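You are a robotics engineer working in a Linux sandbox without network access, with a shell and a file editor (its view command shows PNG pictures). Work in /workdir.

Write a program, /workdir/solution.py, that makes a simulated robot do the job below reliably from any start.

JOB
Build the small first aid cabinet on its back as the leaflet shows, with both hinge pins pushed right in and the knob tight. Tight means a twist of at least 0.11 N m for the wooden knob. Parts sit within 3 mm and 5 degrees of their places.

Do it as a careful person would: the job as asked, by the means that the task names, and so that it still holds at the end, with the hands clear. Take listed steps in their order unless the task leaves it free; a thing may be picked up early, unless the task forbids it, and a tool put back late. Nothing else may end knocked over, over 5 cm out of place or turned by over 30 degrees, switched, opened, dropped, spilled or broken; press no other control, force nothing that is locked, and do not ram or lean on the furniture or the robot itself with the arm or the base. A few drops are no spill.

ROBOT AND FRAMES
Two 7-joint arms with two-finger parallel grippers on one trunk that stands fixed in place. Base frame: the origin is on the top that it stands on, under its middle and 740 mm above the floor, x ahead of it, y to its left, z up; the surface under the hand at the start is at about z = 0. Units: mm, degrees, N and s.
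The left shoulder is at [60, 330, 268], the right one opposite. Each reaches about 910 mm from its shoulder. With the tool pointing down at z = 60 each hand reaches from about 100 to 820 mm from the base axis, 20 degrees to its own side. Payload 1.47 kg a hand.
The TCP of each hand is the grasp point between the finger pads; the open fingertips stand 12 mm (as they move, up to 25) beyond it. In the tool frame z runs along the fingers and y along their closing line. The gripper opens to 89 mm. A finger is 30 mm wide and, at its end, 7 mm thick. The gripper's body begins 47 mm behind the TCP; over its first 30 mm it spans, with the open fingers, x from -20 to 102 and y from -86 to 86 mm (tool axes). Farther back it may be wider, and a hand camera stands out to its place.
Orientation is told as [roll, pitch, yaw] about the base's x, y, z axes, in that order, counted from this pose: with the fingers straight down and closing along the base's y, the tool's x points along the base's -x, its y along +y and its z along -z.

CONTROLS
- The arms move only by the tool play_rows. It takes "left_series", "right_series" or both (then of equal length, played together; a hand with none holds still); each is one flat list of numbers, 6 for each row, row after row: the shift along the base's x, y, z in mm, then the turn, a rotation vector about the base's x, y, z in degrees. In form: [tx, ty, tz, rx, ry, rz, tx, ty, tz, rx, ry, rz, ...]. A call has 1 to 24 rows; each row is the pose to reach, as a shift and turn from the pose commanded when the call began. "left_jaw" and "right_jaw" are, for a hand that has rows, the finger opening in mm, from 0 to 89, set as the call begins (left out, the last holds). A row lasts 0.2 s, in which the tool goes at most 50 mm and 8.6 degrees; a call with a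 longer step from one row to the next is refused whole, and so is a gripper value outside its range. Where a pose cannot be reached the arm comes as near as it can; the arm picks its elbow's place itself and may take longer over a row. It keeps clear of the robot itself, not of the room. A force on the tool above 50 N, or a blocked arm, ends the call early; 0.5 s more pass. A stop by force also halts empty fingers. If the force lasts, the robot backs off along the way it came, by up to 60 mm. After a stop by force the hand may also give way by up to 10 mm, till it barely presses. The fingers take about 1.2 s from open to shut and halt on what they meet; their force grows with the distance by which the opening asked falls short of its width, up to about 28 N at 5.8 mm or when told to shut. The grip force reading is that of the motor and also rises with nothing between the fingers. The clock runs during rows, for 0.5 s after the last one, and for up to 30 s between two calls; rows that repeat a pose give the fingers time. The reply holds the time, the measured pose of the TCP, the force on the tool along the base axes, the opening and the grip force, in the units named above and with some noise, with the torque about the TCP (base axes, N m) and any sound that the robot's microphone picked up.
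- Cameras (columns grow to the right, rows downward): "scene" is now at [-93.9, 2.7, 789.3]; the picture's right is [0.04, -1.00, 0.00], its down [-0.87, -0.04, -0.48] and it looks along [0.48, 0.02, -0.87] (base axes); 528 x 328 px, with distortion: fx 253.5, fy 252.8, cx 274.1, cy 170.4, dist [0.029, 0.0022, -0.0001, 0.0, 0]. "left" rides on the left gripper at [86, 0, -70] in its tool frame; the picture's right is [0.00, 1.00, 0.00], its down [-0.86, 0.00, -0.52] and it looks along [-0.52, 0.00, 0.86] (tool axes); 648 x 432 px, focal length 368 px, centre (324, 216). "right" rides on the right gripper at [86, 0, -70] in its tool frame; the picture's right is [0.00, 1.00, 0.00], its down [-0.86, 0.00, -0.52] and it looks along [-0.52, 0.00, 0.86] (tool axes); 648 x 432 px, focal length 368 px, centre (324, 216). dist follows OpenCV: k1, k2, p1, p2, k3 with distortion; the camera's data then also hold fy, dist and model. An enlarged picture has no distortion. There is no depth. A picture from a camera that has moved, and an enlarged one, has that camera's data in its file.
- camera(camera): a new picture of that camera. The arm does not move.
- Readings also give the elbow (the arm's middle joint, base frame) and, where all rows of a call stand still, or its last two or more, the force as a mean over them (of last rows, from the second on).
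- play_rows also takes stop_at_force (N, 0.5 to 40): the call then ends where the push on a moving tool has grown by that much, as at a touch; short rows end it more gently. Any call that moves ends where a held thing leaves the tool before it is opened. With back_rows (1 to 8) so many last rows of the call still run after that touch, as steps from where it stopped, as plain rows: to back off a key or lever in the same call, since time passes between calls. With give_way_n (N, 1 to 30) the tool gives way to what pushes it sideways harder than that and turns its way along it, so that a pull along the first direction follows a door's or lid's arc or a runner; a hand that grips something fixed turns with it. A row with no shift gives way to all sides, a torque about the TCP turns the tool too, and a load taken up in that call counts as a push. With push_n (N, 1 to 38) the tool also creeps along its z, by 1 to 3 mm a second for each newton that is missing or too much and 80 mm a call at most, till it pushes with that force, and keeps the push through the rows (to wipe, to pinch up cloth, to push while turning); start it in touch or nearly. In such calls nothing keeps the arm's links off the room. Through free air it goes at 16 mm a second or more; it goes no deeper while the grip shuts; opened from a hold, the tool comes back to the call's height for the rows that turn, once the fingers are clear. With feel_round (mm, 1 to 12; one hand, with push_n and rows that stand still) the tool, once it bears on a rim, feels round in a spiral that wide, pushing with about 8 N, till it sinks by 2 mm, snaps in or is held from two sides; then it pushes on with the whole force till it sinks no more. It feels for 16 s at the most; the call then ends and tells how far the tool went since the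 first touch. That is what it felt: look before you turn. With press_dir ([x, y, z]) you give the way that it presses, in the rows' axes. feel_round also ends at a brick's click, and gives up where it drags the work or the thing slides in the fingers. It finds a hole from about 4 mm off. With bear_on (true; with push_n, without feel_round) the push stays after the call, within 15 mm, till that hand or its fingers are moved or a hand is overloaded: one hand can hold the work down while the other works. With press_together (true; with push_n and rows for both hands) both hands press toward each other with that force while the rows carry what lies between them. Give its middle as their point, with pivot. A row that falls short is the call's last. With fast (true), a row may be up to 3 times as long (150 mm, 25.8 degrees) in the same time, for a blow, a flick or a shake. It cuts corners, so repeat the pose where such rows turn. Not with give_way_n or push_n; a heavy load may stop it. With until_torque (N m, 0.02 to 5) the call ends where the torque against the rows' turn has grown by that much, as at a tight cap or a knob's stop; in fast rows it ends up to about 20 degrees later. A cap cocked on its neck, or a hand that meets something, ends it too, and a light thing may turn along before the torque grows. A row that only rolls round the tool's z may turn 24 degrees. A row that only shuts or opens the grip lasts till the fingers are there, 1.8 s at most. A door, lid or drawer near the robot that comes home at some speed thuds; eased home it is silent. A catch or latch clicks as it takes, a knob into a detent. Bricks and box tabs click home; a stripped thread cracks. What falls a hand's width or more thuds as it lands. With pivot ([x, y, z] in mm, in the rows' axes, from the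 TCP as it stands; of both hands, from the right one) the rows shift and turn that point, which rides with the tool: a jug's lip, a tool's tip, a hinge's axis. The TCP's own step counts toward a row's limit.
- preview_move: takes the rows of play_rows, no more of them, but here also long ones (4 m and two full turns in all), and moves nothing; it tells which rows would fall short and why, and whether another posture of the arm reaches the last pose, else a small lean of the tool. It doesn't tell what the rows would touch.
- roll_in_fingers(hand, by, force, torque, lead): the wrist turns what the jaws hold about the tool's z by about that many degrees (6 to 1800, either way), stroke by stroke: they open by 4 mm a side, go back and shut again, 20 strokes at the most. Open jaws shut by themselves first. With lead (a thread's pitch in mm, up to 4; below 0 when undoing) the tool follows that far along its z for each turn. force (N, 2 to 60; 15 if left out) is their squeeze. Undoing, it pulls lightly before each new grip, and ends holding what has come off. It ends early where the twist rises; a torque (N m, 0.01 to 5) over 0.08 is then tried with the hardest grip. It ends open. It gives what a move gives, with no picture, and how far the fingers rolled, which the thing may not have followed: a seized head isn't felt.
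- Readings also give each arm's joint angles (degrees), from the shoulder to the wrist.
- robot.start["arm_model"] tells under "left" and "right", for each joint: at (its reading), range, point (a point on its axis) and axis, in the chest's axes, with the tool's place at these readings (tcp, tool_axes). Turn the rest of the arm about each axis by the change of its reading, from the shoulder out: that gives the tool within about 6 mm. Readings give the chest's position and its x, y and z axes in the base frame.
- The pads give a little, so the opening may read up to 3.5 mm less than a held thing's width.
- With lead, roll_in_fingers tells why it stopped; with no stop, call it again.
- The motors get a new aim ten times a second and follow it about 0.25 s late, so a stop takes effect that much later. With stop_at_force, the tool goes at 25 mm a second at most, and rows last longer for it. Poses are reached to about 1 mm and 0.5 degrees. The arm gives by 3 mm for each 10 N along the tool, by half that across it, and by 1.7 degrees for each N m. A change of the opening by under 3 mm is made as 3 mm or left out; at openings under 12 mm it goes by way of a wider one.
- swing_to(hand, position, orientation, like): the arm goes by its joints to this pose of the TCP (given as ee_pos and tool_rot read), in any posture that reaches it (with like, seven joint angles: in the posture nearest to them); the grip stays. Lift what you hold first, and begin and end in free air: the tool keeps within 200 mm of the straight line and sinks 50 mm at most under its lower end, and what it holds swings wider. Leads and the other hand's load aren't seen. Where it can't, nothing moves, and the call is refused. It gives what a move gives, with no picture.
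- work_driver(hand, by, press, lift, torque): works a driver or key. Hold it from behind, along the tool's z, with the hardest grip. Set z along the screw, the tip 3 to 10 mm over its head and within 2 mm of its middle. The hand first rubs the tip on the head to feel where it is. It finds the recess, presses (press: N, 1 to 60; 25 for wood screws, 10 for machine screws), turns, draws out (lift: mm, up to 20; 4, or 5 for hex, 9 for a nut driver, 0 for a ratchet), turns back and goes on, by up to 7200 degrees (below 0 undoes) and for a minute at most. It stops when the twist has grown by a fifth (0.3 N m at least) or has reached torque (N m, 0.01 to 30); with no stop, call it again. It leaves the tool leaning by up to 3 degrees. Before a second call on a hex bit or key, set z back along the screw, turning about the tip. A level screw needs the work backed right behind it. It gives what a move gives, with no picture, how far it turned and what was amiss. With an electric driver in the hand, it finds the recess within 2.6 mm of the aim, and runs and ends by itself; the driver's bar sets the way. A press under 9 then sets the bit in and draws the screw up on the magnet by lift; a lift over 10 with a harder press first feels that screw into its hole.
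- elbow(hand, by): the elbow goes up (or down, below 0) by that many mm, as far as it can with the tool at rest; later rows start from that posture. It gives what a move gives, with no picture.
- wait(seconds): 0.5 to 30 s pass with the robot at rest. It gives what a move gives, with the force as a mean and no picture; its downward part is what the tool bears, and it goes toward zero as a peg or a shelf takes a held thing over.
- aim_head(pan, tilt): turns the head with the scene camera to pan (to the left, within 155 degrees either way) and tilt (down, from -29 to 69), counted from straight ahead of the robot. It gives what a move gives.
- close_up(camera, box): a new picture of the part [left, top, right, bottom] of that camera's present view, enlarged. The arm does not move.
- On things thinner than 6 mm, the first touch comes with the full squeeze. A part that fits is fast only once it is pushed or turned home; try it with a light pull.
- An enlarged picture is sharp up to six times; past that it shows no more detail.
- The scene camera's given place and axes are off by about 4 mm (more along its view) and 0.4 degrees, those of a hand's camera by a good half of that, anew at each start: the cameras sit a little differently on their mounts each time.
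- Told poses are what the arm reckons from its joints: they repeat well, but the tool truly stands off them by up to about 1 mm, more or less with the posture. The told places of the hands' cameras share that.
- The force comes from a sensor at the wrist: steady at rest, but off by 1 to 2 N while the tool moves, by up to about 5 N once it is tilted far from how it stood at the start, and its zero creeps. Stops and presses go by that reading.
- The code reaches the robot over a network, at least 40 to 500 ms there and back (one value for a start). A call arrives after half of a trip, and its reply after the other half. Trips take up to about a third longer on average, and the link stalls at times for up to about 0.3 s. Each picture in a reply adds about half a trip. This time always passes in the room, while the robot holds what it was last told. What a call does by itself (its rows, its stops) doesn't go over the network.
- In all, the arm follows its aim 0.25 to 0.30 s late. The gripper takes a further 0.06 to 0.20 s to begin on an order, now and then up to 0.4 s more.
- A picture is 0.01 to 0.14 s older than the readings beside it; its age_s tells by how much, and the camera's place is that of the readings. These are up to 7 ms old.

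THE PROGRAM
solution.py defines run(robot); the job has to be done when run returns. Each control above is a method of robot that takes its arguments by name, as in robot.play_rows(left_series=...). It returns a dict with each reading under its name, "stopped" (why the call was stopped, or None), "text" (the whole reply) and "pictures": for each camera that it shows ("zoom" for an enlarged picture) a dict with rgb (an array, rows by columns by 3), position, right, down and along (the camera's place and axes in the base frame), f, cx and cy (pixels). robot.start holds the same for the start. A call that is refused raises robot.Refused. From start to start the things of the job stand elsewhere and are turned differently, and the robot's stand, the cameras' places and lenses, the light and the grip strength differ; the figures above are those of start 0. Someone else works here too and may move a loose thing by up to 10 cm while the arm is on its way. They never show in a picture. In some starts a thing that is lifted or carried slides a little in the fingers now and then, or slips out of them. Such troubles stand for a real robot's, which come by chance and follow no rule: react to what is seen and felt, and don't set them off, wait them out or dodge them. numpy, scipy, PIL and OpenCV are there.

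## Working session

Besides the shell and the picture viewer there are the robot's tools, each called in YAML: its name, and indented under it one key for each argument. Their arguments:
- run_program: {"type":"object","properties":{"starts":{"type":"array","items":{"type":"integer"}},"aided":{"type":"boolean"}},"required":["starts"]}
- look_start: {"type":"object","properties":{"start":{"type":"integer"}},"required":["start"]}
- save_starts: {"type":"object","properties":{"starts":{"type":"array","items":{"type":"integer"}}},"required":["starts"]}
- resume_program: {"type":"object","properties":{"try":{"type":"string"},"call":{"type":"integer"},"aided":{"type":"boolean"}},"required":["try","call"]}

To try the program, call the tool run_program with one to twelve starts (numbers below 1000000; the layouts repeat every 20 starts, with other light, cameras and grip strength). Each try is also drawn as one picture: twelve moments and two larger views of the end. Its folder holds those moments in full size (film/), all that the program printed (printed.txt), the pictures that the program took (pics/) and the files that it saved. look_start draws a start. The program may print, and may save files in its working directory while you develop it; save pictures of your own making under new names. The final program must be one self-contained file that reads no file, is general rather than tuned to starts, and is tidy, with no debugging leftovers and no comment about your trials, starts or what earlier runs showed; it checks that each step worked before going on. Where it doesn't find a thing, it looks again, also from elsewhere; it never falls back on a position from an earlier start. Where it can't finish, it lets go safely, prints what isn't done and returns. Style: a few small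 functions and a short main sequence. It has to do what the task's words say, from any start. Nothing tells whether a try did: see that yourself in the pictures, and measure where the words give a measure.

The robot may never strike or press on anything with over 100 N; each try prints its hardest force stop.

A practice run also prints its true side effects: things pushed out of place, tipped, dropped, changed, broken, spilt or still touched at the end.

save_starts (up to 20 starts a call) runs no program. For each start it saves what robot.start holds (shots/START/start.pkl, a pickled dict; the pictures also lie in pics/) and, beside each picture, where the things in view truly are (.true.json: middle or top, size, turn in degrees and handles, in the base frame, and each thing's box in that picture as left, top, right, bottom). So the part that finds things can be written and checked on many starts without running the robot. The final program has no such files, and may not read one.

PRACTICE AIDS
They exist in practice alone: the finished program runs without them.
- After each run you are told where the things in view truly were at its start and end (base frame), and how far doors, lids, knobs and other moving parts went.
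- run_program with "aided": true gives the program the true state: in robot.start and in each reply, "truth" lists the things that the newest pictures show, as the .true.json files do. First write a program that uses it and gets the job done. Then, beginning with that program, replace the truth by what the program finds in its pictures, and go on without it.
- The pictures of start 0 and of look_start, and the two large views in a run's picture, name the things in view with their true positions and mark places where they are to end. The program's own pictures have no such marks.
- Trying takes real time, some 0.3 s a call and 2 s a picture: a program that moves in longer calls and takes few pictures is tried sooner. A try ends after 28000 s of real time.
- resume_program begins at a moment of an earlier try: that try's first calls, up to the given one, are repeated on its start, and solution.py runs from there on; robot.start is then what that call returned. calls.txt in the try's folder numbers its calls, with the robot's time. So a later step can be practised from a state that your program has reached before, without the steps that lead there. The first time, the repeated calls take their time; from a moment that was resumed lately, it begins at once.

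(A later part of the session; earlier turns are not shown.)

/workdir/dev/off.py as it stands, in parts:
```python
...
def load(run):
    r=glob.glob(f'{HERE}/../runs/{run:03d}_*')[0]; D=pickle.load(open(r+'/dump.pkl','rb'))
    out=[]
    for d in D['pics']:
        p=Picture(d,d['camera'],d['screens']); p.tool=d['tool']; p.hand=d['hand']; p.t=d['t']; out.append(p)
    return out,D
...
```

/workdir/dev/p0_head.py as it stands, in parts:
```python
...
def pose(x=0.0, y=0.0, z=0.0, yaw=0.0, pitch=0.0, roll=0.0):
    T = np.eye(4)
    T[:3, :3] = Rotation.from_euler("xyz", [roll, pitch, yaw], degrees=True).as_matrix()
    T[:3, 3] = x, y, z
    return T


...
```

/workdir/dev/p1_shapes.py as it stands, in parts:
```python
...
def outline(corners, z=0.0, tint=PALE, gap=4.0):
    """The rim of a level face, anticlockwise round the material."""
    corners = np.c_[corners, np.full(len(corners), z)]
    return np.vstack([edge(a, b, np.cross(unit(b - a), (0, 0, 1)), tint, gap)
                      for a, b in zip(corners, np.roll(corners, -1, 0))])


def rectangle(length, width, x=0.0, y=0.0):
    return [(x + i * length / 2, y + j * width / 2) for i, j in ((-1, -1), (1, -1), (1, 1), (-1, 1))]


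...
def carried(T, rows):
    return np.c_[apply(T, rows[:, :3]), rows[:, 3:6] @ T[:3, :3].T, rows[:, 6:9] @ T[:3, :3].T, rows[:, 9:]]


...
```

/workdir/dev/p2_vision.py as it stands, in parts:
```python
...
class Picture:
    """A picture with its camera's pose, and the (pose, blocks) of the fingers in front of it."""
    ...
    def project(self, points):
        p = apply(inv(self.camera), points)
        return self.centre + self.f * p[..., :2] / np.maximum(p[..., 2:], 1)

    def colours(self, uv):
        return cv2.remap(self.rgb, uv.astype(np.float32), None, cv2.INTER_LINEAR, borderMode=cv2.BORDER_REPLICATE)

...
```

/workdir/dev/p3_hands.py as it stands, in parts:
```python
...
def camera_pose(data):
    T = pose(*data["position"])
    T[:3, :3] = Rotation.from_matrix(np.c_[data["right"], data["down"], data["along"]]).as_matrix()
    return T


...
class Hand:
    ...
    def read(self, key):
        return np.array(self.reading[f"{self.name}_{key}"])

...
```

View /workdir/pics/a.png

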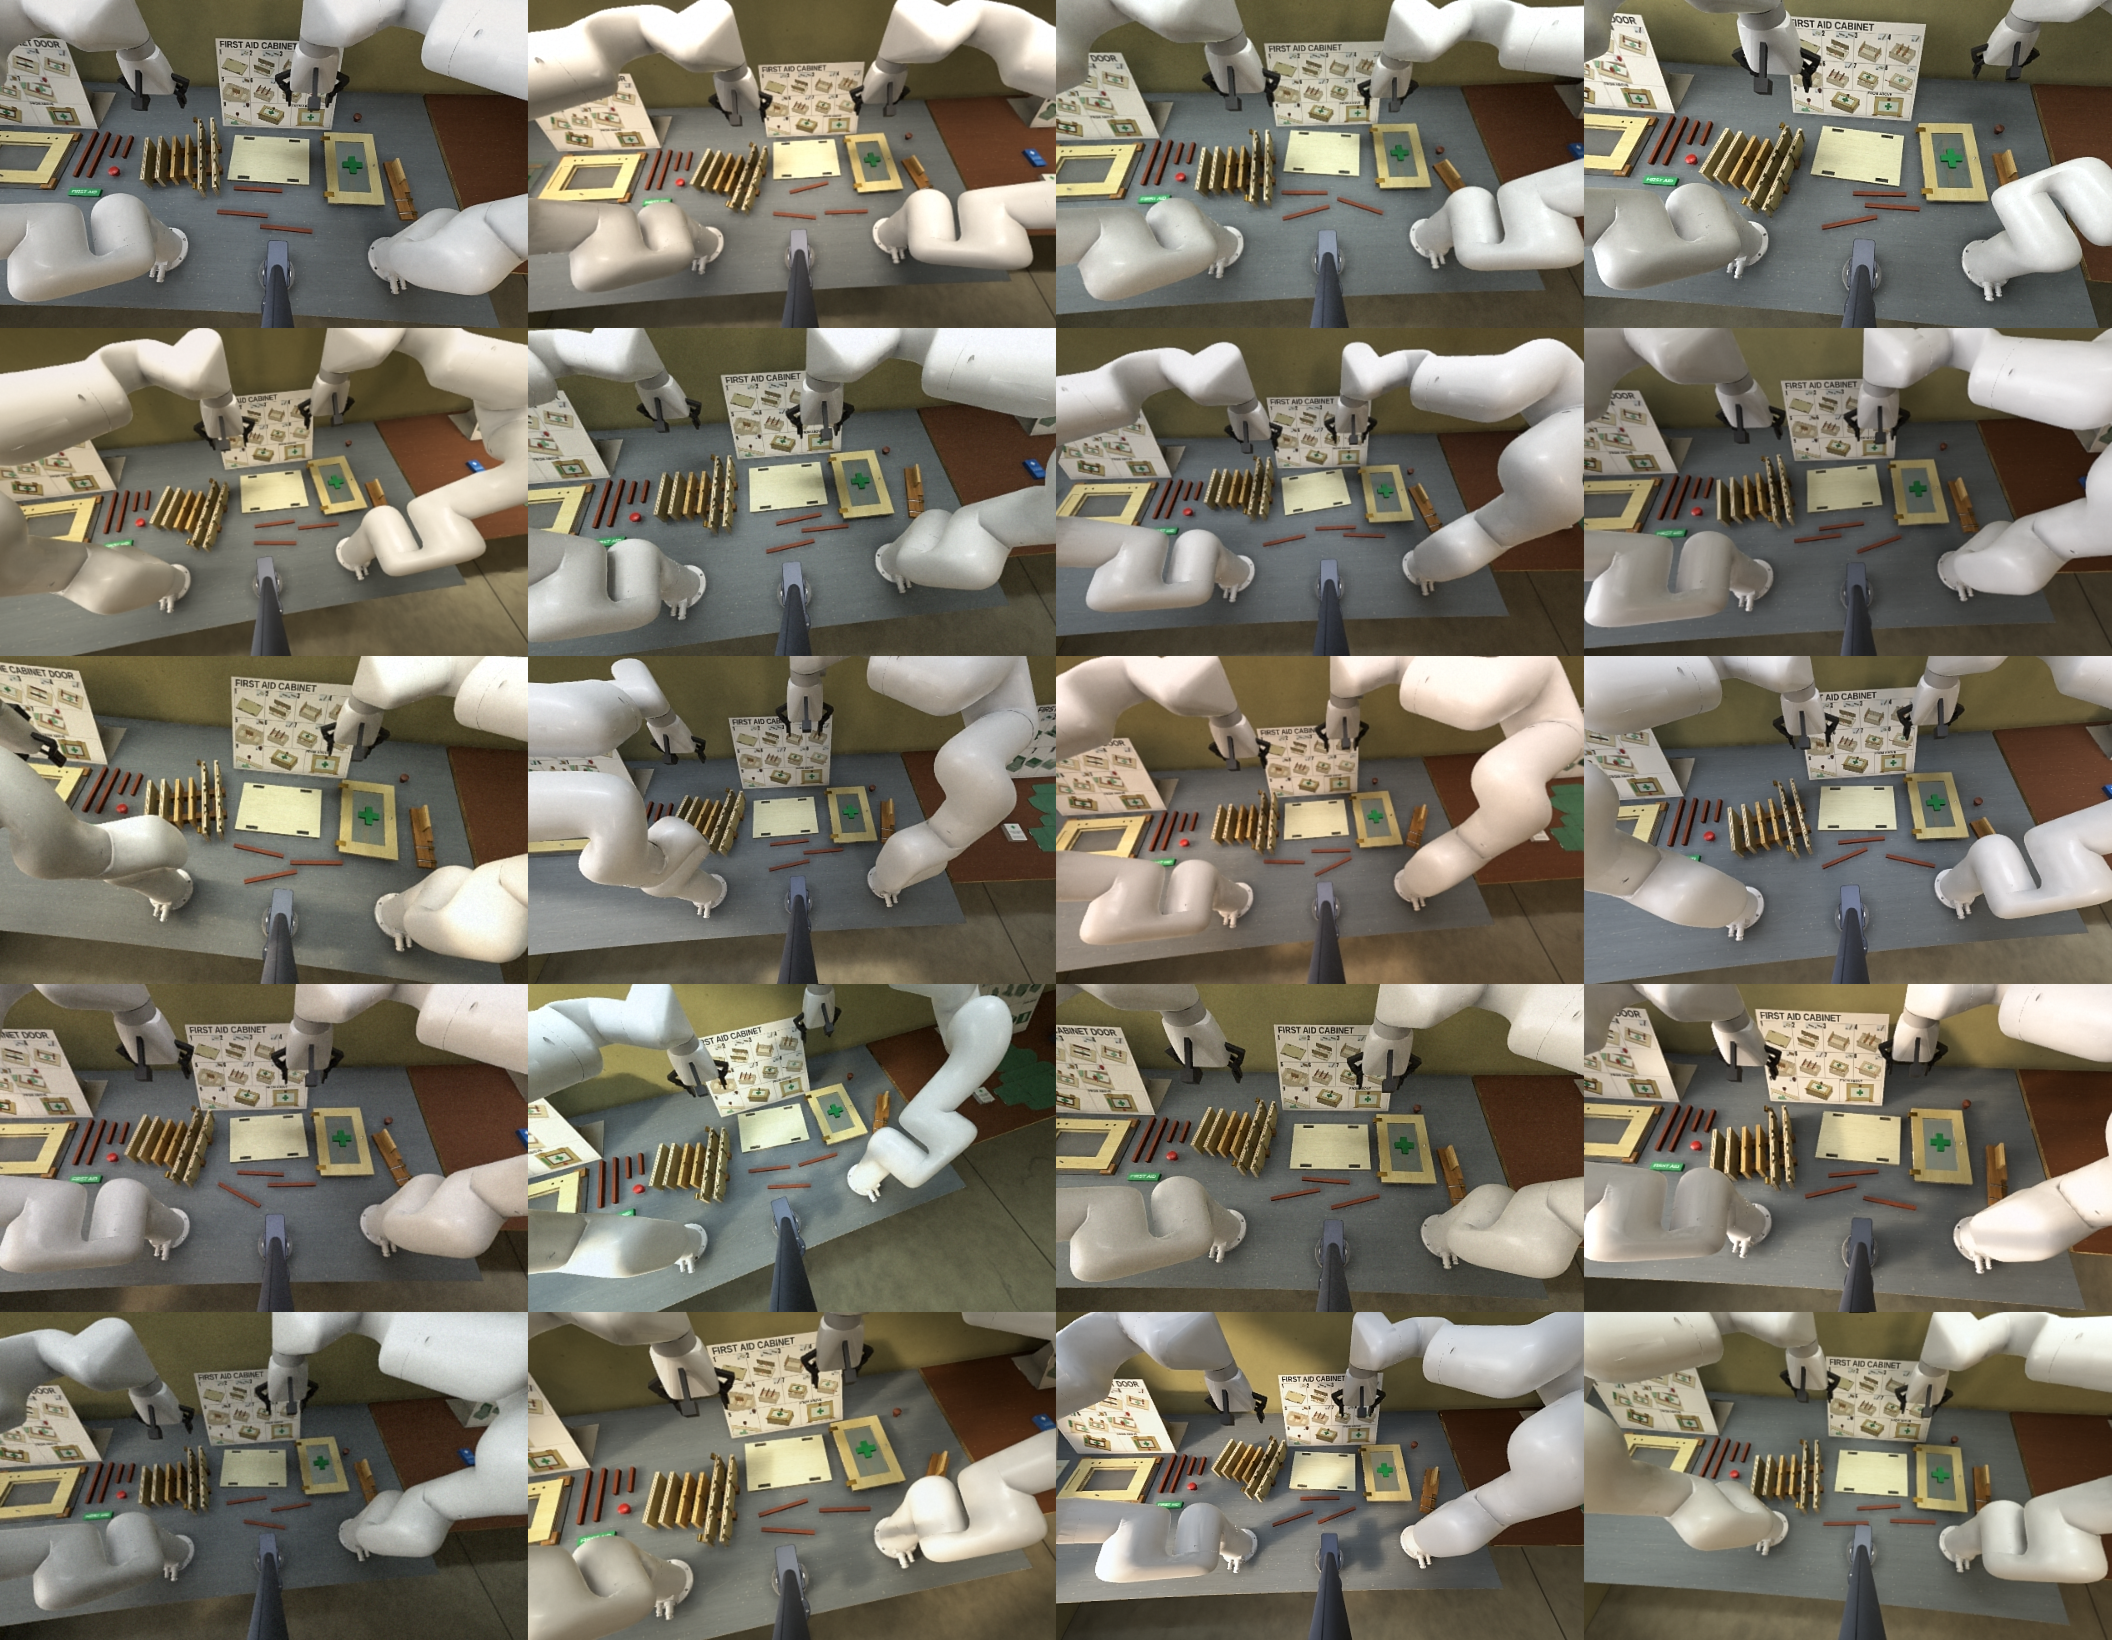

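```bash
cd /workdir/dev; cat > z6.py <<'E'
import pickle,json,time
exec(open('p0_head.py').read()+open('p1_shapes.py').read()+open('p2_vision.py').read()+open('p3_hands.py').read())
from PIL import Image, ImageDraw
SHEET = carried(pose(-96.5, pitch=-63.2), outline(rectangle(297, 420, 148.5), gap=20))
def find_leaflet(pic):
    places = np.mgrid[400:800:4, -300:300:4, 0:1].reshape(3, -1).T
    inside, outside = (pic.colours(pic.project(places[:, None] + SHEET[:, :3] + s * SHEET[:, 6:9])).min(-1) for s in (-5, 5))
    merit = np.clip(4 * (inside - outside) / (inside + 40), 0, 1).mean(1)
    return places[merit.argmax()], merit.max(), merit[np.linalg.norm(places-places[merit.argmax()],axis=1)>25].max()
ims=[]
for s in range(20):
    st=pickle.load(open(f'/workdir/shots/{s}/start.pkl','rb')); d=st['pictures']['scene']
    pic=Picture(d,camera_pose(d)); t0=time.time(); p,m,m2=find_leaflet(pic)
    t=json.load(open(f'/workdir/shots/{s}/pics/000_scene.true.json'))['things']
    print(s,p,round(m,2),round(m2,2),[x['centre'] for x in t if x['name']=='leaflet'],round(time.time()-t0,2))
    im=Image.fromarray(d['rgb']).resize((528*3,328*3),Image.BICUBIC); dr=ImageDraw.Draw(im)
    for u,v in pic.project(p+SHEET[:,:3])*3+1: dr.ellipse([u-1,v-1,u+1,v+1],fill='red')
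    for y in range(-600,-200,40):
        for x in (96,116,136):
            u,v=pic.project(p+np.array([x,y,0]))*3+1; dr.ellipse([u-1,v-1,u+1,v+1],fill='cyan')
    ims.append(im.crop((500,0,1500,500)))
W=Image.new('RGB',(2000,1500))
for i,s in enumerate((0,3,8,12,17,19)): W.paste(ims[s],(1000*(i%2),500*(i//2)))
W.save('/workdir/pics/a.png')
E
python3 z6.py
```

```text
0 [628  16   0] 0.73 0.56 [] 0.23
1 [636 -84   0] 0.63 0.62 [] 0.17
2 [668 -16   0] 0.6 0.6 [[632.0, -15.0, 133.0]] 0.2
3 [632  80   0] 0.64 0.43 [] 0.2
4 [636 -88   0] 0.53 0.48 [[629.0, -80.0, 133.0]] 0.22
5 [632 -32   0] 0.68 0.5 [] 0.23
6 [628   8   0] 0.69 0.56 [[629.0, 20.0, 133.0]] 0.22
7 [628  28   0] 0.75 0.46 [] 0.24
8 [636  24   0] 0.64 0.58 [] 0.17
9 [632  40   0] 0.79 0.46 [[633.0, 37.0, 133.0]] 0.17
10 [616  16   0] 0.63 0.5 [[622.0, 19.0, 133.0]] 0.17
11 [660 -92   0] 0.57 0.56 [[629.0, -80.0, 133.0]] 0.18
12 [624  76   0] 0.65 0.46 [] 0.17
13 [624 -76   0] 0.7 0.6 [[629.0, -80.0, 133.0]] 0.18
14 [628   4   0] 0.59 0.47 [] 0.18
15 [628 164   0] 0.68 0.45 [] 0.17
16 [616  24   0] 0.65 0.55 [[629.0, 20.0, 133.0]] 0.17
17 [632 -84   0] 0.58 0.58 [[624.0, -84.0, 133.0]] 0.18
18 [628 -24   0] 0.72 0.52 [[619.0, -20.0, 133.0]] 0.19
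19 [580 -20   0] 0.58 0.49 [[579.0, -30.0, 133.0]] 0.2
```

View /workdir/pics/a.png

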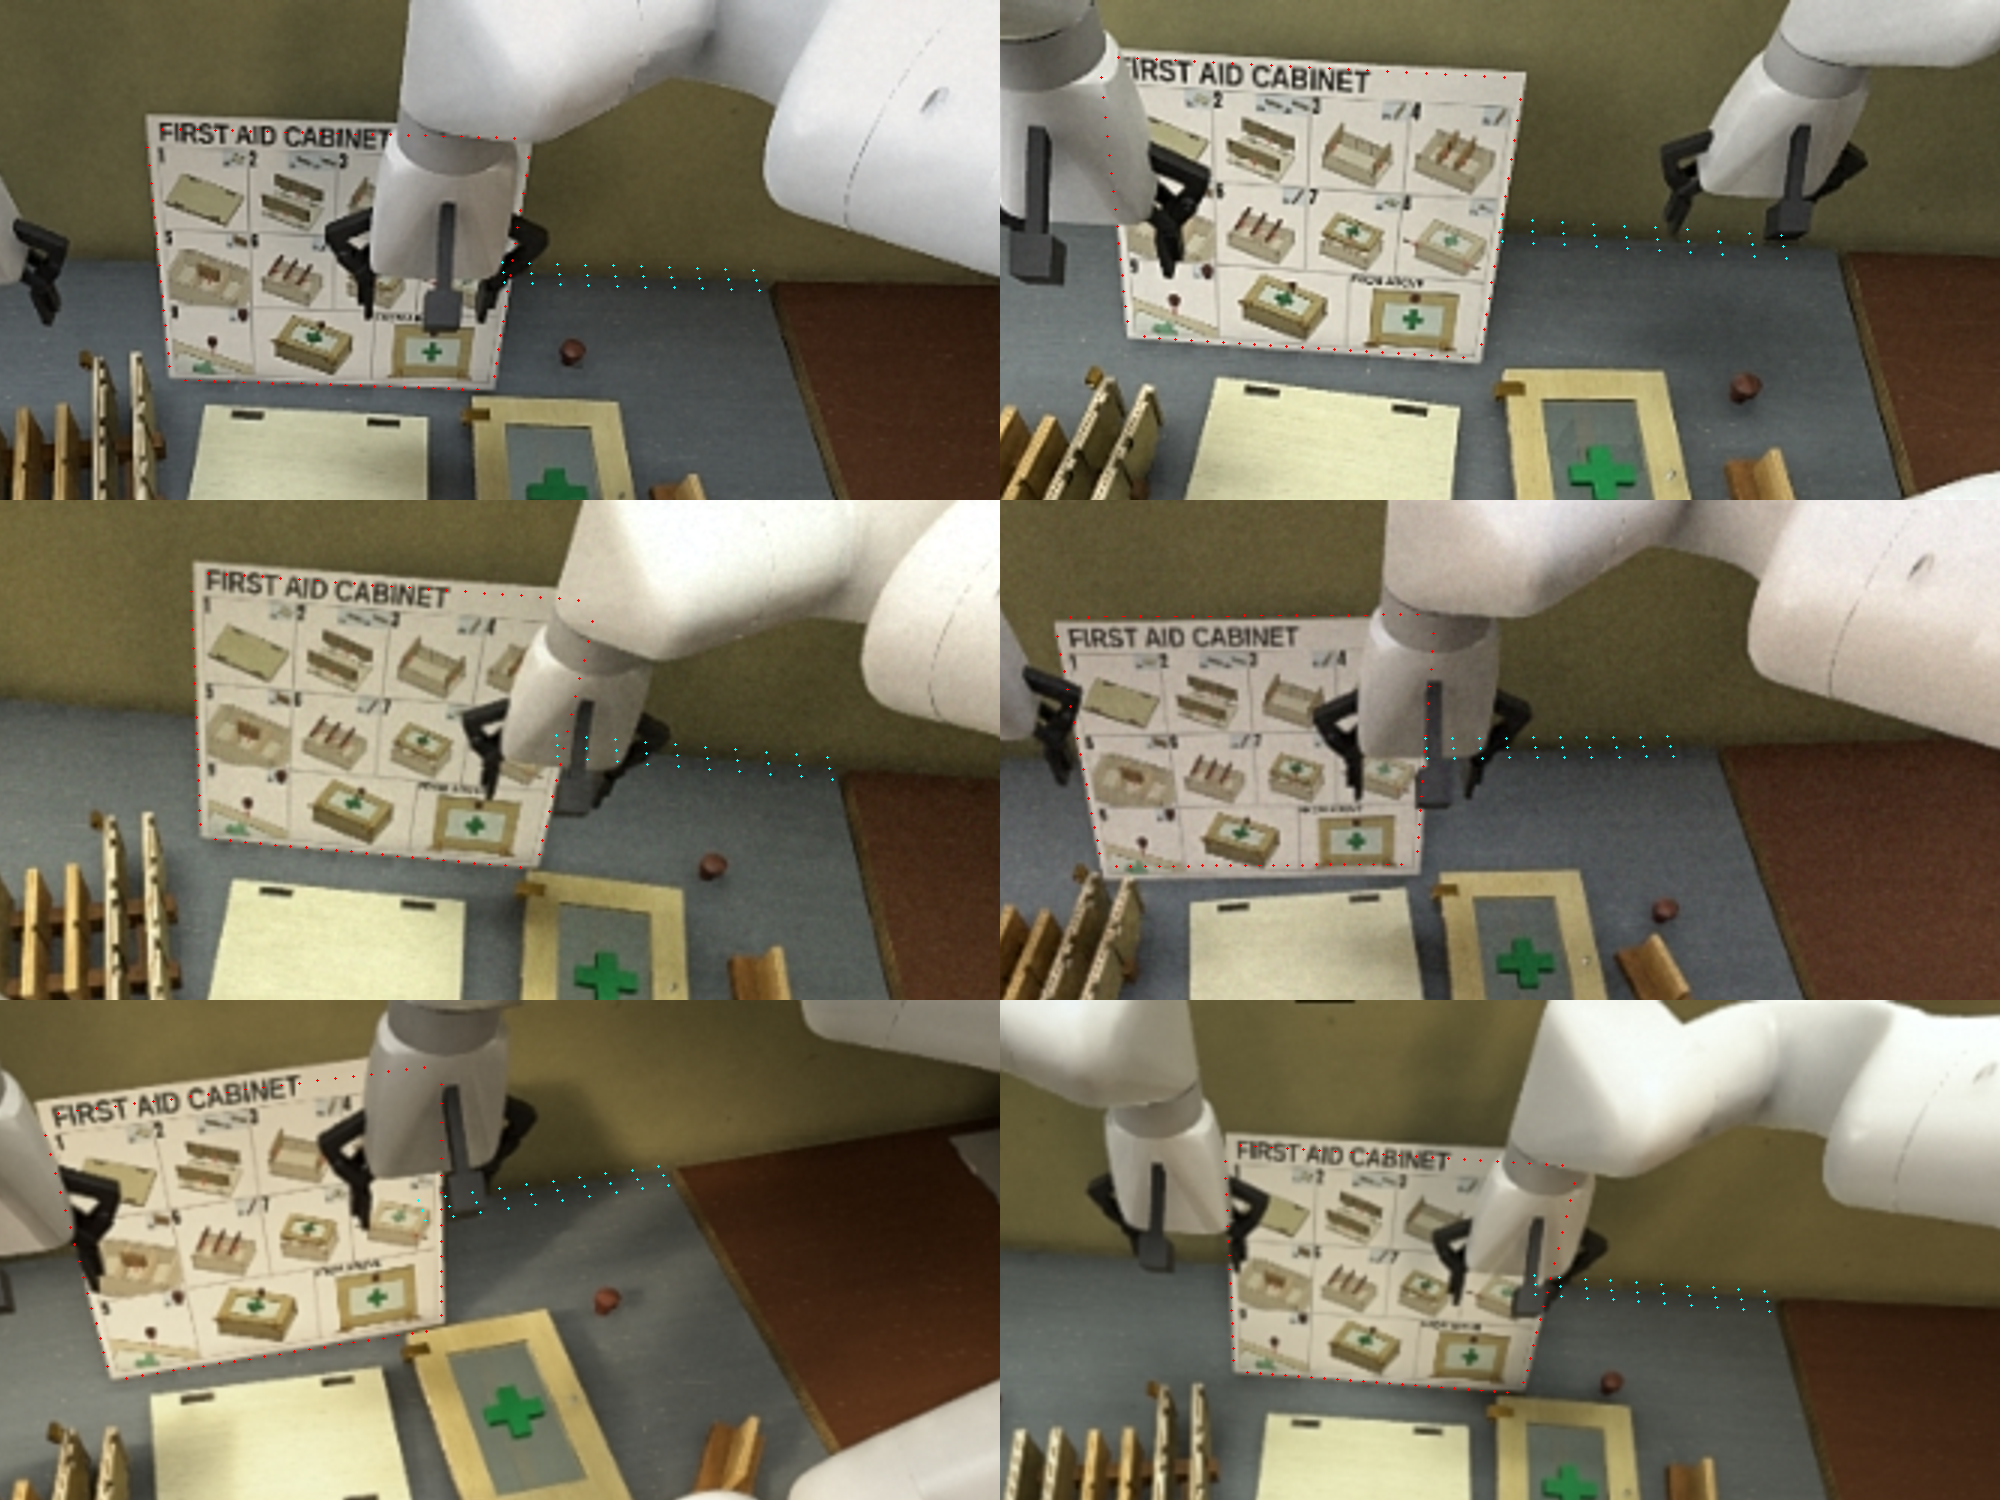

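run_program:
  starts: [0,1,2,4,11,15,17,19]
  aided: true

```text
start 0: the program ran to its end; ended at 15 s after 10 calls; force stops 0; side effects: none; picture: runs/050_start0/film.png
truly, at the start (base frame, mm): cabinet back panel middle [387.0, 39.0, 6.0], turned -91.0 degrees; hinge side middle [363.0, 278.0, 47.0], turned -169.0 degrees; plain side middle [372.0, 228.0, 41.0], turned -169.0 degrees; end board middle [331.0, 444.0, 46.0], turned -79.0 degrees; grooved shelf middle [348.0, 358.0, 42.0], turned -79.0 degrees; end board middle [339.0, 401.0, 46.0], turned -79.0 degrees; grooved shelf middle [356.0, 314.0, 42.0], turned -79.0 degrees; divider middle [341.0, -396.0, 30.0], turned 6.0 degrees; guard rail middle [178.0, 117.0, 6.0], turned -2.0 degrees; guard rail middle [135.0, -24.0, 6.0], turned -3.0 degrees; guard rail middle [265.0, 73.0, 6.0], turned -1.0 degrees; glazed cabinet door middle [360.0, -238.0, 30.0], turned 180.0 degrees; hinge pin middle [202.0, -409.0, 13.0], turned -84.0 degrees; hinge pin middle [247.0, -405.0, 13.0], turned -84.0 degrees; wooden knob middle [587.0, -291.0, 15.0], turned -122.0 degrees; board stand middle [352.0, 336.0, 15.0], turned -79.0 degrees
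truly, at the end (base frame, mm): cabinet back panel middle [387.0, 39.0, 6.0], turned -91.0 degrees; hinge side middle [363.0, 278.0, 47.0], turned -169.0 degrees; plain side middle [372.0, 228.0, 41.0], turned -169.0 degrees; end board middle [331.0, 444.0, 46.0], turned -79.0 degrees; grooved shelf middle [348.0, 358.0, 42.0], turned -79.0 degrees; end board middle [339.0, 401.0, 46.0], turned -79.0 degrees; grooved shelf middle [356.0, 314.0, 42.0], turned -79.0 degrees; divider middle [341.0, -396.0, 30.0], turned 6.0 degrees; guard rail middle [178.0, 117.0, 6.0], turned -2.0 degrees; guard rail middle [135.0, -24.0, 6.0], turned -3.0 degrees; guard rail middle [265.0, 73.0, 6.0], turned -1.0 degrees; glazed cabinet door middle [360.0, -238.0, 30.0], turned 180.0 degrees; hinge pin middle [202.0, -409.0, 13.0], turned -84.0 degrees; hinge pin middle [247.0, -405.0, 13.0], turned -84.0 degrees; wooden knob middle [587.0, -291.0, 15.0], turned -122.0 degrees; red knob middle [305.0, 565.0, 16.0], turned -90.0 degrees
[]

start 1: the program ran to its end; ended at 15 s after 10 calls; force stops 0; side effects: none; picture: runs/050_start1/film.png
truly, at the start (base frame, mm): cabinet back panel middle [404.0, -43.0, 6.0], turned -89.0 degrees; hinge side middle [305.0, 206.0, 47.0], turned 166.0 degrees; plain side middle [293.0, 157.0, 41.0], turned 166.0 degrees; end board middle [346.0, 370.0, 46.0], turned -104.0 degrees; grooved shelf middle [325.0, 285.0, 42.0], turned -104.0 degrees; end board middle [336.0, 327.0, 46.0], turned -104.0 degrees; grooved shelf middle [314.0, 242.0, 42.0], turned -104.0 degrees; divider middle [329.0, -496.0, 30.0], turned 13.0 degrees; guard rail middle [149.0, 13.0, 6.0], turned -9.0 degrees; guard rail middle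 [154.0, -185.0, 6.0], turned -1.0 degrees; guard rail middle [263.0, -50.0, 6.0], turned 12.0 degrees; glazed cabinet door middle [367.0, -316.0, 30.0], turned -178.0 degrees; hinge pin middle [236.0, -517.0, 13.0], turned -77.0 degrees; wooden knob middle [495.0, -521.0, 15.0], turned -89.0 degrees; door rest middle [367.0, -323.0, 9.0], turned 2.0 degrees; board stand middle [320.0, 263.0, 15.0], turned -104.0 degrees
truly, at the end (base frame, mm): cabinet back panel middle [404.0, -43.0, 6.0], turned -89.0 degrees; hinge side middle [305.0, 206.0, 47.0], turned 166.0 degrees; plain side middle [293.0, 157.0, 41.0], turned 166.0 degrees; end board middle [346.0, 370.0, 46.0], turned -104.0 degrees; grooved shelf middle [325.0, 285.0, 42.0], turned -104.0 degrees; end board middle [336.0, 327.0, 46.0], turned -104.0 degrees; grooved shelf middle [314.0, 242.0, 42.0], turned -104.0 degrees; divider middle [329.0, -496.0, 30.0], turned 13.0 degrees; guard rail middle [149.0, 13.0, 6.0], turned -9.0 degrees; guard rail middle [154.0, -185.0, 6.0], turned -1.0 degrees; guard rail middle [263.0, -50.0, 6.0], turned 12.0 degrees; glazed cabinet door middle [367.0, -316.0, 30.0], turned -178.0 degrees; hinge pin middle [192.0, -527.0, 13.0], turned -77.0 degrees; hinge pin middle [236.0, -517.0, 13.0], turned -77.0 degrees; wooden knob middle [495.0, -521.0, 15.0], turned -89.0 degrees; red knob middle [305.0, 465.0, 16.0], turned -90.0 degrees
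[]

start 2: the program ran to its end; ended at 15 s after 9 calls; force stops 0; side effects: none; picture: runs/050_start2/film.png
truly, at the start (base frame, mm): cabinet back panel middle [400.0, 5.0, 6.0], turned -96.0 degrees; hinge side middle [321.0, 252.0, 47.0], turned -176.0 degrees; plain side middle [324.0, 201.0, 41.0], turned -176.0 degrees; end board middle [310.0, 421.0, 46.0], turned -86.0 degrees; grooved shelf middle [316.0, 333.0, 42.0], turned -86.0 degrees; end board middle [313.0, 377.0, 46.0], turned -86.0 degrees; grooved shelf middle [318.0, 289.0, 42.0], turned -86.0 degrees; divider middle [286.0, -448.0, 30.0], turned 21.0 degrees; guard rail middle [160.0, 69.0, 6.0], turned 13.0 degrees; guard rail middle [177.0, -116.0, 6.0], turned -21.0 degrees; guard rail middle [233.0, 75.0, 6.0], turned -3.0 degrees; glazed cabinet door middle [371.0, -275.0, 30.0], turned 179.0 degrees; wooden knob middle [385.0, -442.0, 15.0], turned -107.0 degrees; door rest middle [371.0, -282.0, 9.0], turned -1.0 degrees; leaflet middle [632.0, -15.0, 133.0], turned -90.0 degrees; board stand middle [317.0, 311.0, 15.0], turned -86.0 degrees
truly, at the end (base frame, mm): cabinet back panel middle [400.0, 5.0, 6.0], turned -96.0 degrees; hinge side middle [321.0, 252.0, 47.0], turned -176.0 degrees; plain side middle [324.0, 201.0, 41.0], turned -176.0 degrees; end board middle [310.0, 421.0, 46.0], turned -86.0 degrees; grooved shelf middle [316.0, 333.0, 42.0], turned -86.0 degrees; end board middle [313.0, 377.0, 46.0], turned -86.0 degrees; grooved shelf middle [318.0, 289.0, 42.0], turned -86.0 degrees; divider middle [286.0, -448.0, 30.0], turned 21.0 degrees; guard rail middle [160.0, 69.0, 6.0], turned 13.0 degrees; guard rail middle [177.0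, -116.0, 6.0], turned -21.0 degrees; guard rail middle [233.0, 75.0, 6.0], turned -3.0 degrees; glazed cabinet door middle [371.0, -275.0, 30.0], turned 179.0 degrees; hinge pin middle [155.0, -497.0, 13.0], turned -69.0 degrees; hinge pin middle [197.0, -481.0, 13.0], turned -69.0 degrees; wooden knob middle [385.0, -442.0, 15.0], turned -107.0 degrees; red knob middle [305.0, 515.0, 16.0], turned -90.0 degrees
[]

start 4: the program ran to its end; ended at 14 s after 8 calls; force stops 0; side effects: none; picture: runs/050_start4/film.png
truly, at the start (base frame, mm): cabinet back panel middle [381.0, -75.0, 6.0], turned -92.0 degrees; hinge side middle [295.0, 208.0, 47.0], turned 163.0 degrees; plain side middle [280.0, 160.0, 41.0], turned 163.0 degrees; end board middle [345.0, 370.0, 46.0], turned -107.0 degrees; grooved shelf middle [319.0, 286.0, 42.0], turned -107.0 degrees; end board middle [332.0, 328.0, 46.0], turned -107.0 degrees; grooved shelf middle [306.0, 244.0, 42.0], turned -107.0 degrees; divider middle [303.0, -513.0, 30.0], turned -3.0 degrees; guard rail middle [145.0, -48.0, 6.0], turned -9.0 degrees; guard rail middle [188.0, -230.0, 6.0], turned -2.0 degrees; guard rail middle [224.0, -59.0, 6.0], turned -1.0 degrees; glazed cabinet door middle [367.0, -344.0, 30.0], turned -179.0 degrees; wooden knob middle [593.0, -488.0, 15.0], turned -67.0 degrees; door rest middle [367.0, -350.0, 9.0], turned 1.0 degrees; leaflet middle [629.0, -80.0, 133.0], turned -90.0 degrees; board stand middle [312.0, 265.0, 15.0], turned -107.0 degrees
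truly, at the end (base frame, mm): cabinet back panel middle [381.0, -75.0, 6.0], turned -92.0 degrees; hinge side middle [295.0, 208.0, 47.0], turned 163.0 degrees; plain side middle [280.0, 160.0, 41.0], turned 163.0 degrees; end board middle [345.0, 370.0, 46.0], turned -107.0 degrees; grooved shelf middle [319.0, 286.0, 42.0], turned -107.0 degrees; end board middle [332.0, 328.0, 46.0], turned -107.0 degrees; grooved shelf middle [306.0, 244.0, 42.0], turned -107.0 degrees; divider middle [303.0, -513.0, 30.0], turned -3.0 degrees; guard rail middle [145.0, -48.0, 6.0], turned -9.0 degrees; guard rail middle [188.0, -230.0, 6.0], turned -2.0 degrees; guard rail middle [224.0, -59.0, 6.0], turned -1.0 degrees; glazed cabinet door middle [367.0, -344.0, 30.0], turned -179.0 degrees; hinge pin middle [163.0, -507.0, 13.0], turned -93.0 degrees; hinge pin middle [208.0, -509.0, 13.0], turned -93.0 degrees; wooden knob middle [593.0, -488.0, 15.0], turned -67.0 degrees; red knob middle [305.0, 465.0, 16.0], turned -90.0 degrees
[]

start 11: the program ran to its end; ended at 17 s after 9 calls; force stops 0; side effects: none; picture: runs/050_start11/film.png
truly, at the start (base frame, mm): cabinet back panel middle [386.0, -49.0, 6.0], turned -95.0 degrees; hinge side middle [337.0, 201.0, 47.0], turned -167.0 degrees; plain side middle [348.0, 152.0, 41.0], turned -167.0 degrees; end board middle [300.0, 367.0, 46.0], turned -77.0 degrees; grooved shelf middle [319.0, 281.0, 42.0], turned -77.0 degrees; end board middle [310.0, 324.0, 46.0], turned -77.0 degrees; grooved shelf middle [329.0, 238.0, 42.0], turned -77.0 degrees; divider middle [241.0, -483.0, 30.0], turned 12.0 degrees; guard rail middle [191.0, 9.0, 6.0], turned 19.0 degrees; guard rail middle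 [162.0, -207.0, 6.0], turned -18.0 degrees; guard rail middle [250.0, -52.0, 6.0], turned 1.0 degrees; glazed cabinet door middle [366.0, -327.0, 30.0], turned 178.0 degrees; wooden knob middle [365.0, -497.0, 15.0], turned -84.0 degrees; leaflet middle [629.0, -80.0, 133.0], turned -90.0 degrees; door rest middle [366.0, -334.0, 9.0], turned -2.0 degrees; board stand middle [324.0, 259.0, 15.0], turned -77.0 degrees
truly, at the end (base frame, mm): cabinet back panel middle [386.0, -49.0, 6.0], turned -95.0 degrees; hinge side middle [337.0, 201.0, 47.0], turned -167.0 degrees; plain side middle [348.0, 152.0, 41.0], turned -167.0 degrees; end board middle [300.0, 367.0, 46.0], turned -77.0 degrees; grooved shelf middle [319.0, 281.0, 42.0], turned -77.0 degrees; end board middle [310.0, 324.0, 46.0], turned -77.0 degrees; grooved shelf middle [329.0, 238.0, 42.0], turned -77.0 degrees; divider middle [241.0, -483.0, 30.0], turned 12.0 degrees; guard rail middle [191.0, 9.0, 6.0], turned 19.0 degrees; guard rail middle [162.0, -207.0, 6.0], turned -18.0 degrees; guard rail middle [250.0, -52.0, 6.0], turned 1.0 degrees; glazed cabinet door middle [366.0, -327.0, 30.0], turned 178.0 degrees; hinge pin middle [104.0, -513.0, 13.0], turned -78.0 degrees; hinge pin middle [148.0, -503.0, 13.0], turned -78.0 degrees; wooden knob middle [365.0, -497.0, 15.0], turned -84.0 degrees; red knob middle [305.0, 465.0, 16.0], turned -90.0 degrees
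[]

start 15: the program ran to its end; ended at 13 s after 8 calls; force stops 0; side effects: none; picture: runs/050_start15/film.png
truly, at the start (base frame, mm): cabinet back panel middle [381.0, 24.0, 6.0], turned -92.0 degrees; hinge side middle [299.0, 302.0, 47.0], turned -166.0 degrees; plain side middle [311.0, 253.0, 41.0], turned -166.0 degrees; end board middle [259.0, 467.0, 46.0], turned -76.0 degrees; grooved shelf middle [280.0, 381.0, 42.0], turned -76.0 degrees; end board middle [270.0, 424.0, 46.0], turned -76.0 degrees; grooved shelf middle [290.0, 339.0, 42.0], turned -76.0 degrees; divider middle [318.0, -431.0, 30.0], turned -7.0 degrees; guard rail middle [178.0, 103.0, 6.0], turned 17.0 degrees; guard rail middle [150.0, -81.0, 6.0], turned -9.0 degrees; guard rail middle [242.0, 36.0, 6.0], turned 9.0 degrees; glazed cabinet door middle [360.0, -238.0, 30.0], turned 180.0 degrees; hinge pin middle [224.0, -419.0, 13.0], turned -97.0 degrees; wooden knob middle [538.0, -359.0, 15.0], turned -100.0 degrees; board stand middle [285.0, 360.0, 15.0], turned -76.0 degrees; door rest middle [360.0, -245.0, 9.0], turned 0.0 degrees
truly, at the end (base frame, mm): cabinet back panel middle [381.0, 24.0, 6.0], turned -92.0 degrees; hinge side middle [299.0, 302.0, 47.0], turned -166.0 degrees; plain side middle [311.0, 253.0, 41.0], turned -166.0 degrees; end board middle [259.0, 467.0, 46.0], turned -76.0 degrees; grooved shelf middle [280.0, 381.0, 42.0], turned -76.0 degrees; end board middle [270.0, 424.0, 46.0], turned -76.0 degrees; grooved shelf middle [290.0, 339.0, 42.0], turned -76.0 degrees; divider middle [318.0, -431.0, 30.0], turned -7.0 degrees; guard rail middle [178.0, 103.0, 6.0], turned 17.0 degrees; guard rail middle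 [150.0, -81.0, 6.0], turned -9.0 degrees; guard rail middle [242.0, 36.0, 6.0], turned 9.0 degrees; glazed cabinet door middle [360.0, -238.0, 30.0], turned 180.0 degrees; hinge pin middle [179.0, -413.0, 13.0], turned -97.0 degrees; hinge pin middle [224.0, -419.0, 13.0], turned -97.0 degrees; wooden knob middle [538.0, -359.0, 15.0], turned -100.0 degrees; red knob middle [305.0, 565.0, 16.0], turned -90.0 degrees
[]

start 17: the program ran to its end; ended at 14 s after 9 calls; force stops 0; side effects: none; picture: runs/050_start17/film.png
truly, at the start (base frame, mm): cabinet back panel middle [385.0, -55.0, 6.0], turned -93.0 degrees; hinge side middle [273.0, 192.0, 47.0], turned 170.0 degrees; plain side middle [264.0, 142.0, 41.0], turned 170.0 degrees; end board middle [302.0, 358.0, 46.0], turned -100.0 degrees; grooved shelf middle [287.0, 272.0, 42.0], turned -100.0 degrees; end board middle [295.0, 315.0, 46.0], turned -100.0 degrees; grooved shelf middle [280.0, 228.0, 42.0], turned -100.0 degrees; divider middle [261.0, -555.0, 30.0], turned -35.0 degrees; guard rail middle [141.0, -16.0, 6.0], turned -15.0 degrees; guard rail middle [174.0, -205.0, 6.0], turned -9.0 degrees; guard rail middle [218.0, -15.0, 6.0], turned 7.0 degrees; glazed cabinet door middle [366.0, -323.0, 30.0], turned -179.0 degrees; wooden knob middle [514.0, -501.0, 15.0], turned -74.0 degrees; leaflet middle [624.0, -84.0, 133.0], turned -89.0 degrees; door rest middle [366.0, -329.0, 9.0], turned 1.0 degrees; board stand middle [283.0, 250.0, 15.0], turned -100.0 degrees
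truly, at the end (base frame, mm): cabinet back panel middle [385.0, -55.0, 6.0], turned -93.0 degrees; hinge side middle [273.0, 192.0, 47.0], turned 170.0 degrees; plain side middle [264.0, 142.0, 41.0], turned 170.0 degrees; end board middle [302.0, 358.0, 46.0], turned -100.0 degrees; grooved shelf middle [287.0, 272.0, 42.0], turned -100.0 degrees; end board middle [295.0, 315.0, 46.0], turned -100.0 degrees; grooved shelf middle [280.0, 228.0, 42.0], turned -100.0 degrees; divider middle [261.0, -555.0, 30.0], turned -35.0 degrees; guard rail middle [141.0, -16.0, 6.0], turned -15.0 degrees; guard rail middle [174.0, -205.0, 6.0], turned -9.0 degrees; guard rail middle [218.0, -15.0, 6.0], turned 7.0 degrees; glazed cabinet door middle [366.0, -323.0, 30.0], turned -179.0 degrees; hinge pin middle [147.0, -474.0, 13.0], turned -125.0 degrees; hinge pin middle [183.0, -500.0, 13.0], turned -125.0 degrees; wooden knob middle [514.0, -501.0, 15.0], turned -74.0 degrees; red knob middle [305.0, 465.0, 16.0], turned -90.0 degrees
[]

start 19: the program ran to its end; ended at 17 s after 9 calls; force stops 0; side effects: none; picture: runs/050_start19/film.png
truly, at the start (base frame, mm): cabinet back panel middle [316.0, -19.0, 6.0], turned -90.0 degrees; hinge side middle [258.0, 239.0, 47.0], turned -172.0 degrees; plain side middle [265.0, 188.0, 41.0], turned -172.0 degrees; end board middle [234.0, 406.0, 46.0], turned -82.0 degrees; grooved shelf middle [246.0, 319.0, 42.0], turned -82.0 degrees; end board middle [240.0, 363.0, 46.0], turned -82.0 degrees; grooved shelf middle [253.0, 275.0, 42.0], turned -82.0 degrees; divider middle [320.0, -449.0, 30.0], turned -5.0 degrees; guard rail middle [99.0, 63.0, 6.0], turned 5.0 degrees; guard rail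 middle [126.0, -178.0, 6.0], turned 3.0 degrees; guard rail middle [170.0, -52.0, 6.0], turned 9.0 degrees; glazed cabinet door middle [313.0, -276.0, 30.0], turned 179.0 degrees; hinge pin middle [225.0, -440.0, 13.0], turned -95.0 degrees; wooden knob middle [497.0, -360.0, 15.0], turned -109.0 degrees; leaflet middle [579.0, -30.0, 133.0], turned -90.0 degrees; door rest middle [312.0, -283.0, 9.0], turned -1.0 degrees
truly, at the end (base frame, mm): cabinet back panel middle [316.0, -19.0, 6.0], turned -90.0 degrees; hinge side middle [258.0, 239.0, 47.0], turned -172.0 degrees; plain side middle [265.0, 188.0, 41.0], turned -172.0 degrees; end board middle [234.0, 406.0, 46.0], turned -82.0 degrees; grooved shelf middle [246.0, 319.0, 42.0], turned -82.0 degrees; end board middle [240.0, 363.0, 46.0], turned -82.0 degrees; grooved shelf middle [253.0, 275.0, 42.0], turned -82.0 degrees; divider middle [320.0, -449.0, 30.0], turned -5.0 degrees; guard rail middle [99.0, 63.0, 6.0], turned 5.0 degrees; guard rail middle [126.0, -178.0, 6.0], turned 3.0 degrees; guard rail middle [170.0, -52.0, 6.0], turned 9.0 degrees; glazed cabinet door middle [313.0, -276.0, 30.0], turned 179.0 degrees; hinge pin middle [180.0, -436.0, 13.0], turned -95.0 degrees; hinge pin middle [225.0, -440.0, 13.0], turned -95.0 degrees; wooden knob middle [497.0, -360.0, 15.0], turned -109.0 degrees; red knob middle [255.0, 515.0, 16.0], turned -90.0 degrees
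[]
```

```bash
cd /workdir/dev; cat > z7.py <<'E'
import pickle,json,time,glob
exec(open('p0_head.py').read()+open('p1_shapes.py').read()+open('p2_vision.py').read()+open('p3_hands.py').read())
from PIL import Image, ImageDraw
S={int(f.split('start')[1].split('/')[0]):pickle.load(open(f,'rb')) for f in glob.glob('../runs/050_*/scene.pkl')}
TR={2:(632,-15,0),4:(629,-80,0),11:(629,-80,0),17:(624,-84,0),19:(579,-30,0)}
def merit(pic,places,SH,a=4,b=7):
    inside, outside = (pic.colours(pic.project(places[:, None] + SH[:, :3] + s * SH[:, 6:9])).min(-1) for s in (-a, b))
    return ((inside - outside) / 255).mean(1)
P={s:Picture(S[s][0],camera_pose(S[s][0])) for s in S}
best=[]
for x0 in range(-110,-85,3):
  for pitch in np.arange(58,74,1.):
    for L in range(280,320,4):
        SH=carried(pose(x0, pitch=-pitch), outline(rectangle(L, 420, L/2), gap=20))
        best.append((np.mean([merit(P[s],np.array([TR[s]],float),SH,5,5)[0] for s in TR]),x0,pitch,L))
print(sorted(best)[-6:])
for name,SH in [('a',carried(pose(-96.5, pitch=-63.2), outline(rectangle(297, 420, 148.5), gap=20))),('b',carried(pose(best and max(best)[1], pitch=-max(best)[2]), outline(rectangle(max(best)[3], 420, max(best)[3]/2), gap=20)))]:
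  for s in sorted(S):
    places = np.mgrid[400:800:4, -300:300:4, 0:1].reshape(3, -1).T
    m=merit(P[s],places,SH); p=places[m.argmax()]
    print(name,s,p,TR.get(s),m.max().round(2),m[np.linalg.norm(places-p,axis=1)>25].max().round(2))
ims=[]
for s in (1,2,11,15,17,19):
    pic=P[s]; m=merit(pic,places,SH); p=places[m.argmax()]
    im=Image.fromarray(S[s][0]['rgb']).resize((528*3,328*3),Image.BICUBIC); dr=ImageDraw.Draw(im)
    for u,v in pic.project(p+SH[:,:3])*3+1: dr.ellipse([u-1,v-1,u+1,v+1],fill='red')
    for y in range(-600,-200,40):
        for x in (96,116,136):
            u,v=pic.project(p+np.array([x,y,0]))*3+1; dr.ellipse([u-1,v-1,u+1,v+1],fill='cyan')
    ims.append(im.crop((500,0,1300,480)))
W=Image.new('RGB',(1600,1440))
for i,im in enumerate(ims): W.paste(im,(800*(i%2),480*(i//2)))
W.save('/workdir/pics/a.png')
E
python3 z7.py
```

```text
[(np.float32(0.21531928), -92, np.float64(59.0), 308), (np.float32(0.21552618), -89, np.float64(64.0), 308), (np.float32(0.21556754), -89, np.float64(61.0), 308), (np.float32(0.21611848), -92, np.float64(60.0), 308), (np.float32(0.2182003), -89, np.float64(62.0), 308), (np.float32(0.21895456), -89, np.float64(63.0), 308)]
a 0 [632  16   0] None 0.23 0.16
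a 1 [636 -84   0] None 0.21 0.17
a 2 [644 -24   0] (632, -15, 0) 0.21 0.13
a 4 [644 -84   0] (629, -80, 0) 0.22 0.1
a 11 [636 -76   0] (629, -80, 0) 0.26 0.12
a 15 [628 164   0] None 0.37 0.15
a 17 [656 -84   0] (624, -84, 0) 0.23 0.17
a 19 [600 -20   0] (579, -30, 0) 0.21 0.12
b 0 [624  16   0] None 0.38 0.2
b 1 [628 -84   0] None 0.36 0.19
b 2 [632 -24   0] (632, -15, 0) 0.36 0.18
b 4 [632 -84   0] (629, -80, 0) 0.3 0.15
b 11 [624 -76   0] (629, -80, 0) 0.38 0.19
b 15 [616 164   0] None 0.4 0.19
b 17 [632 -84   0] (624, -84, 0) 0.36 0.18
b 19 [576 -20   0] (579, -30, 0) 0.33 0.17
```

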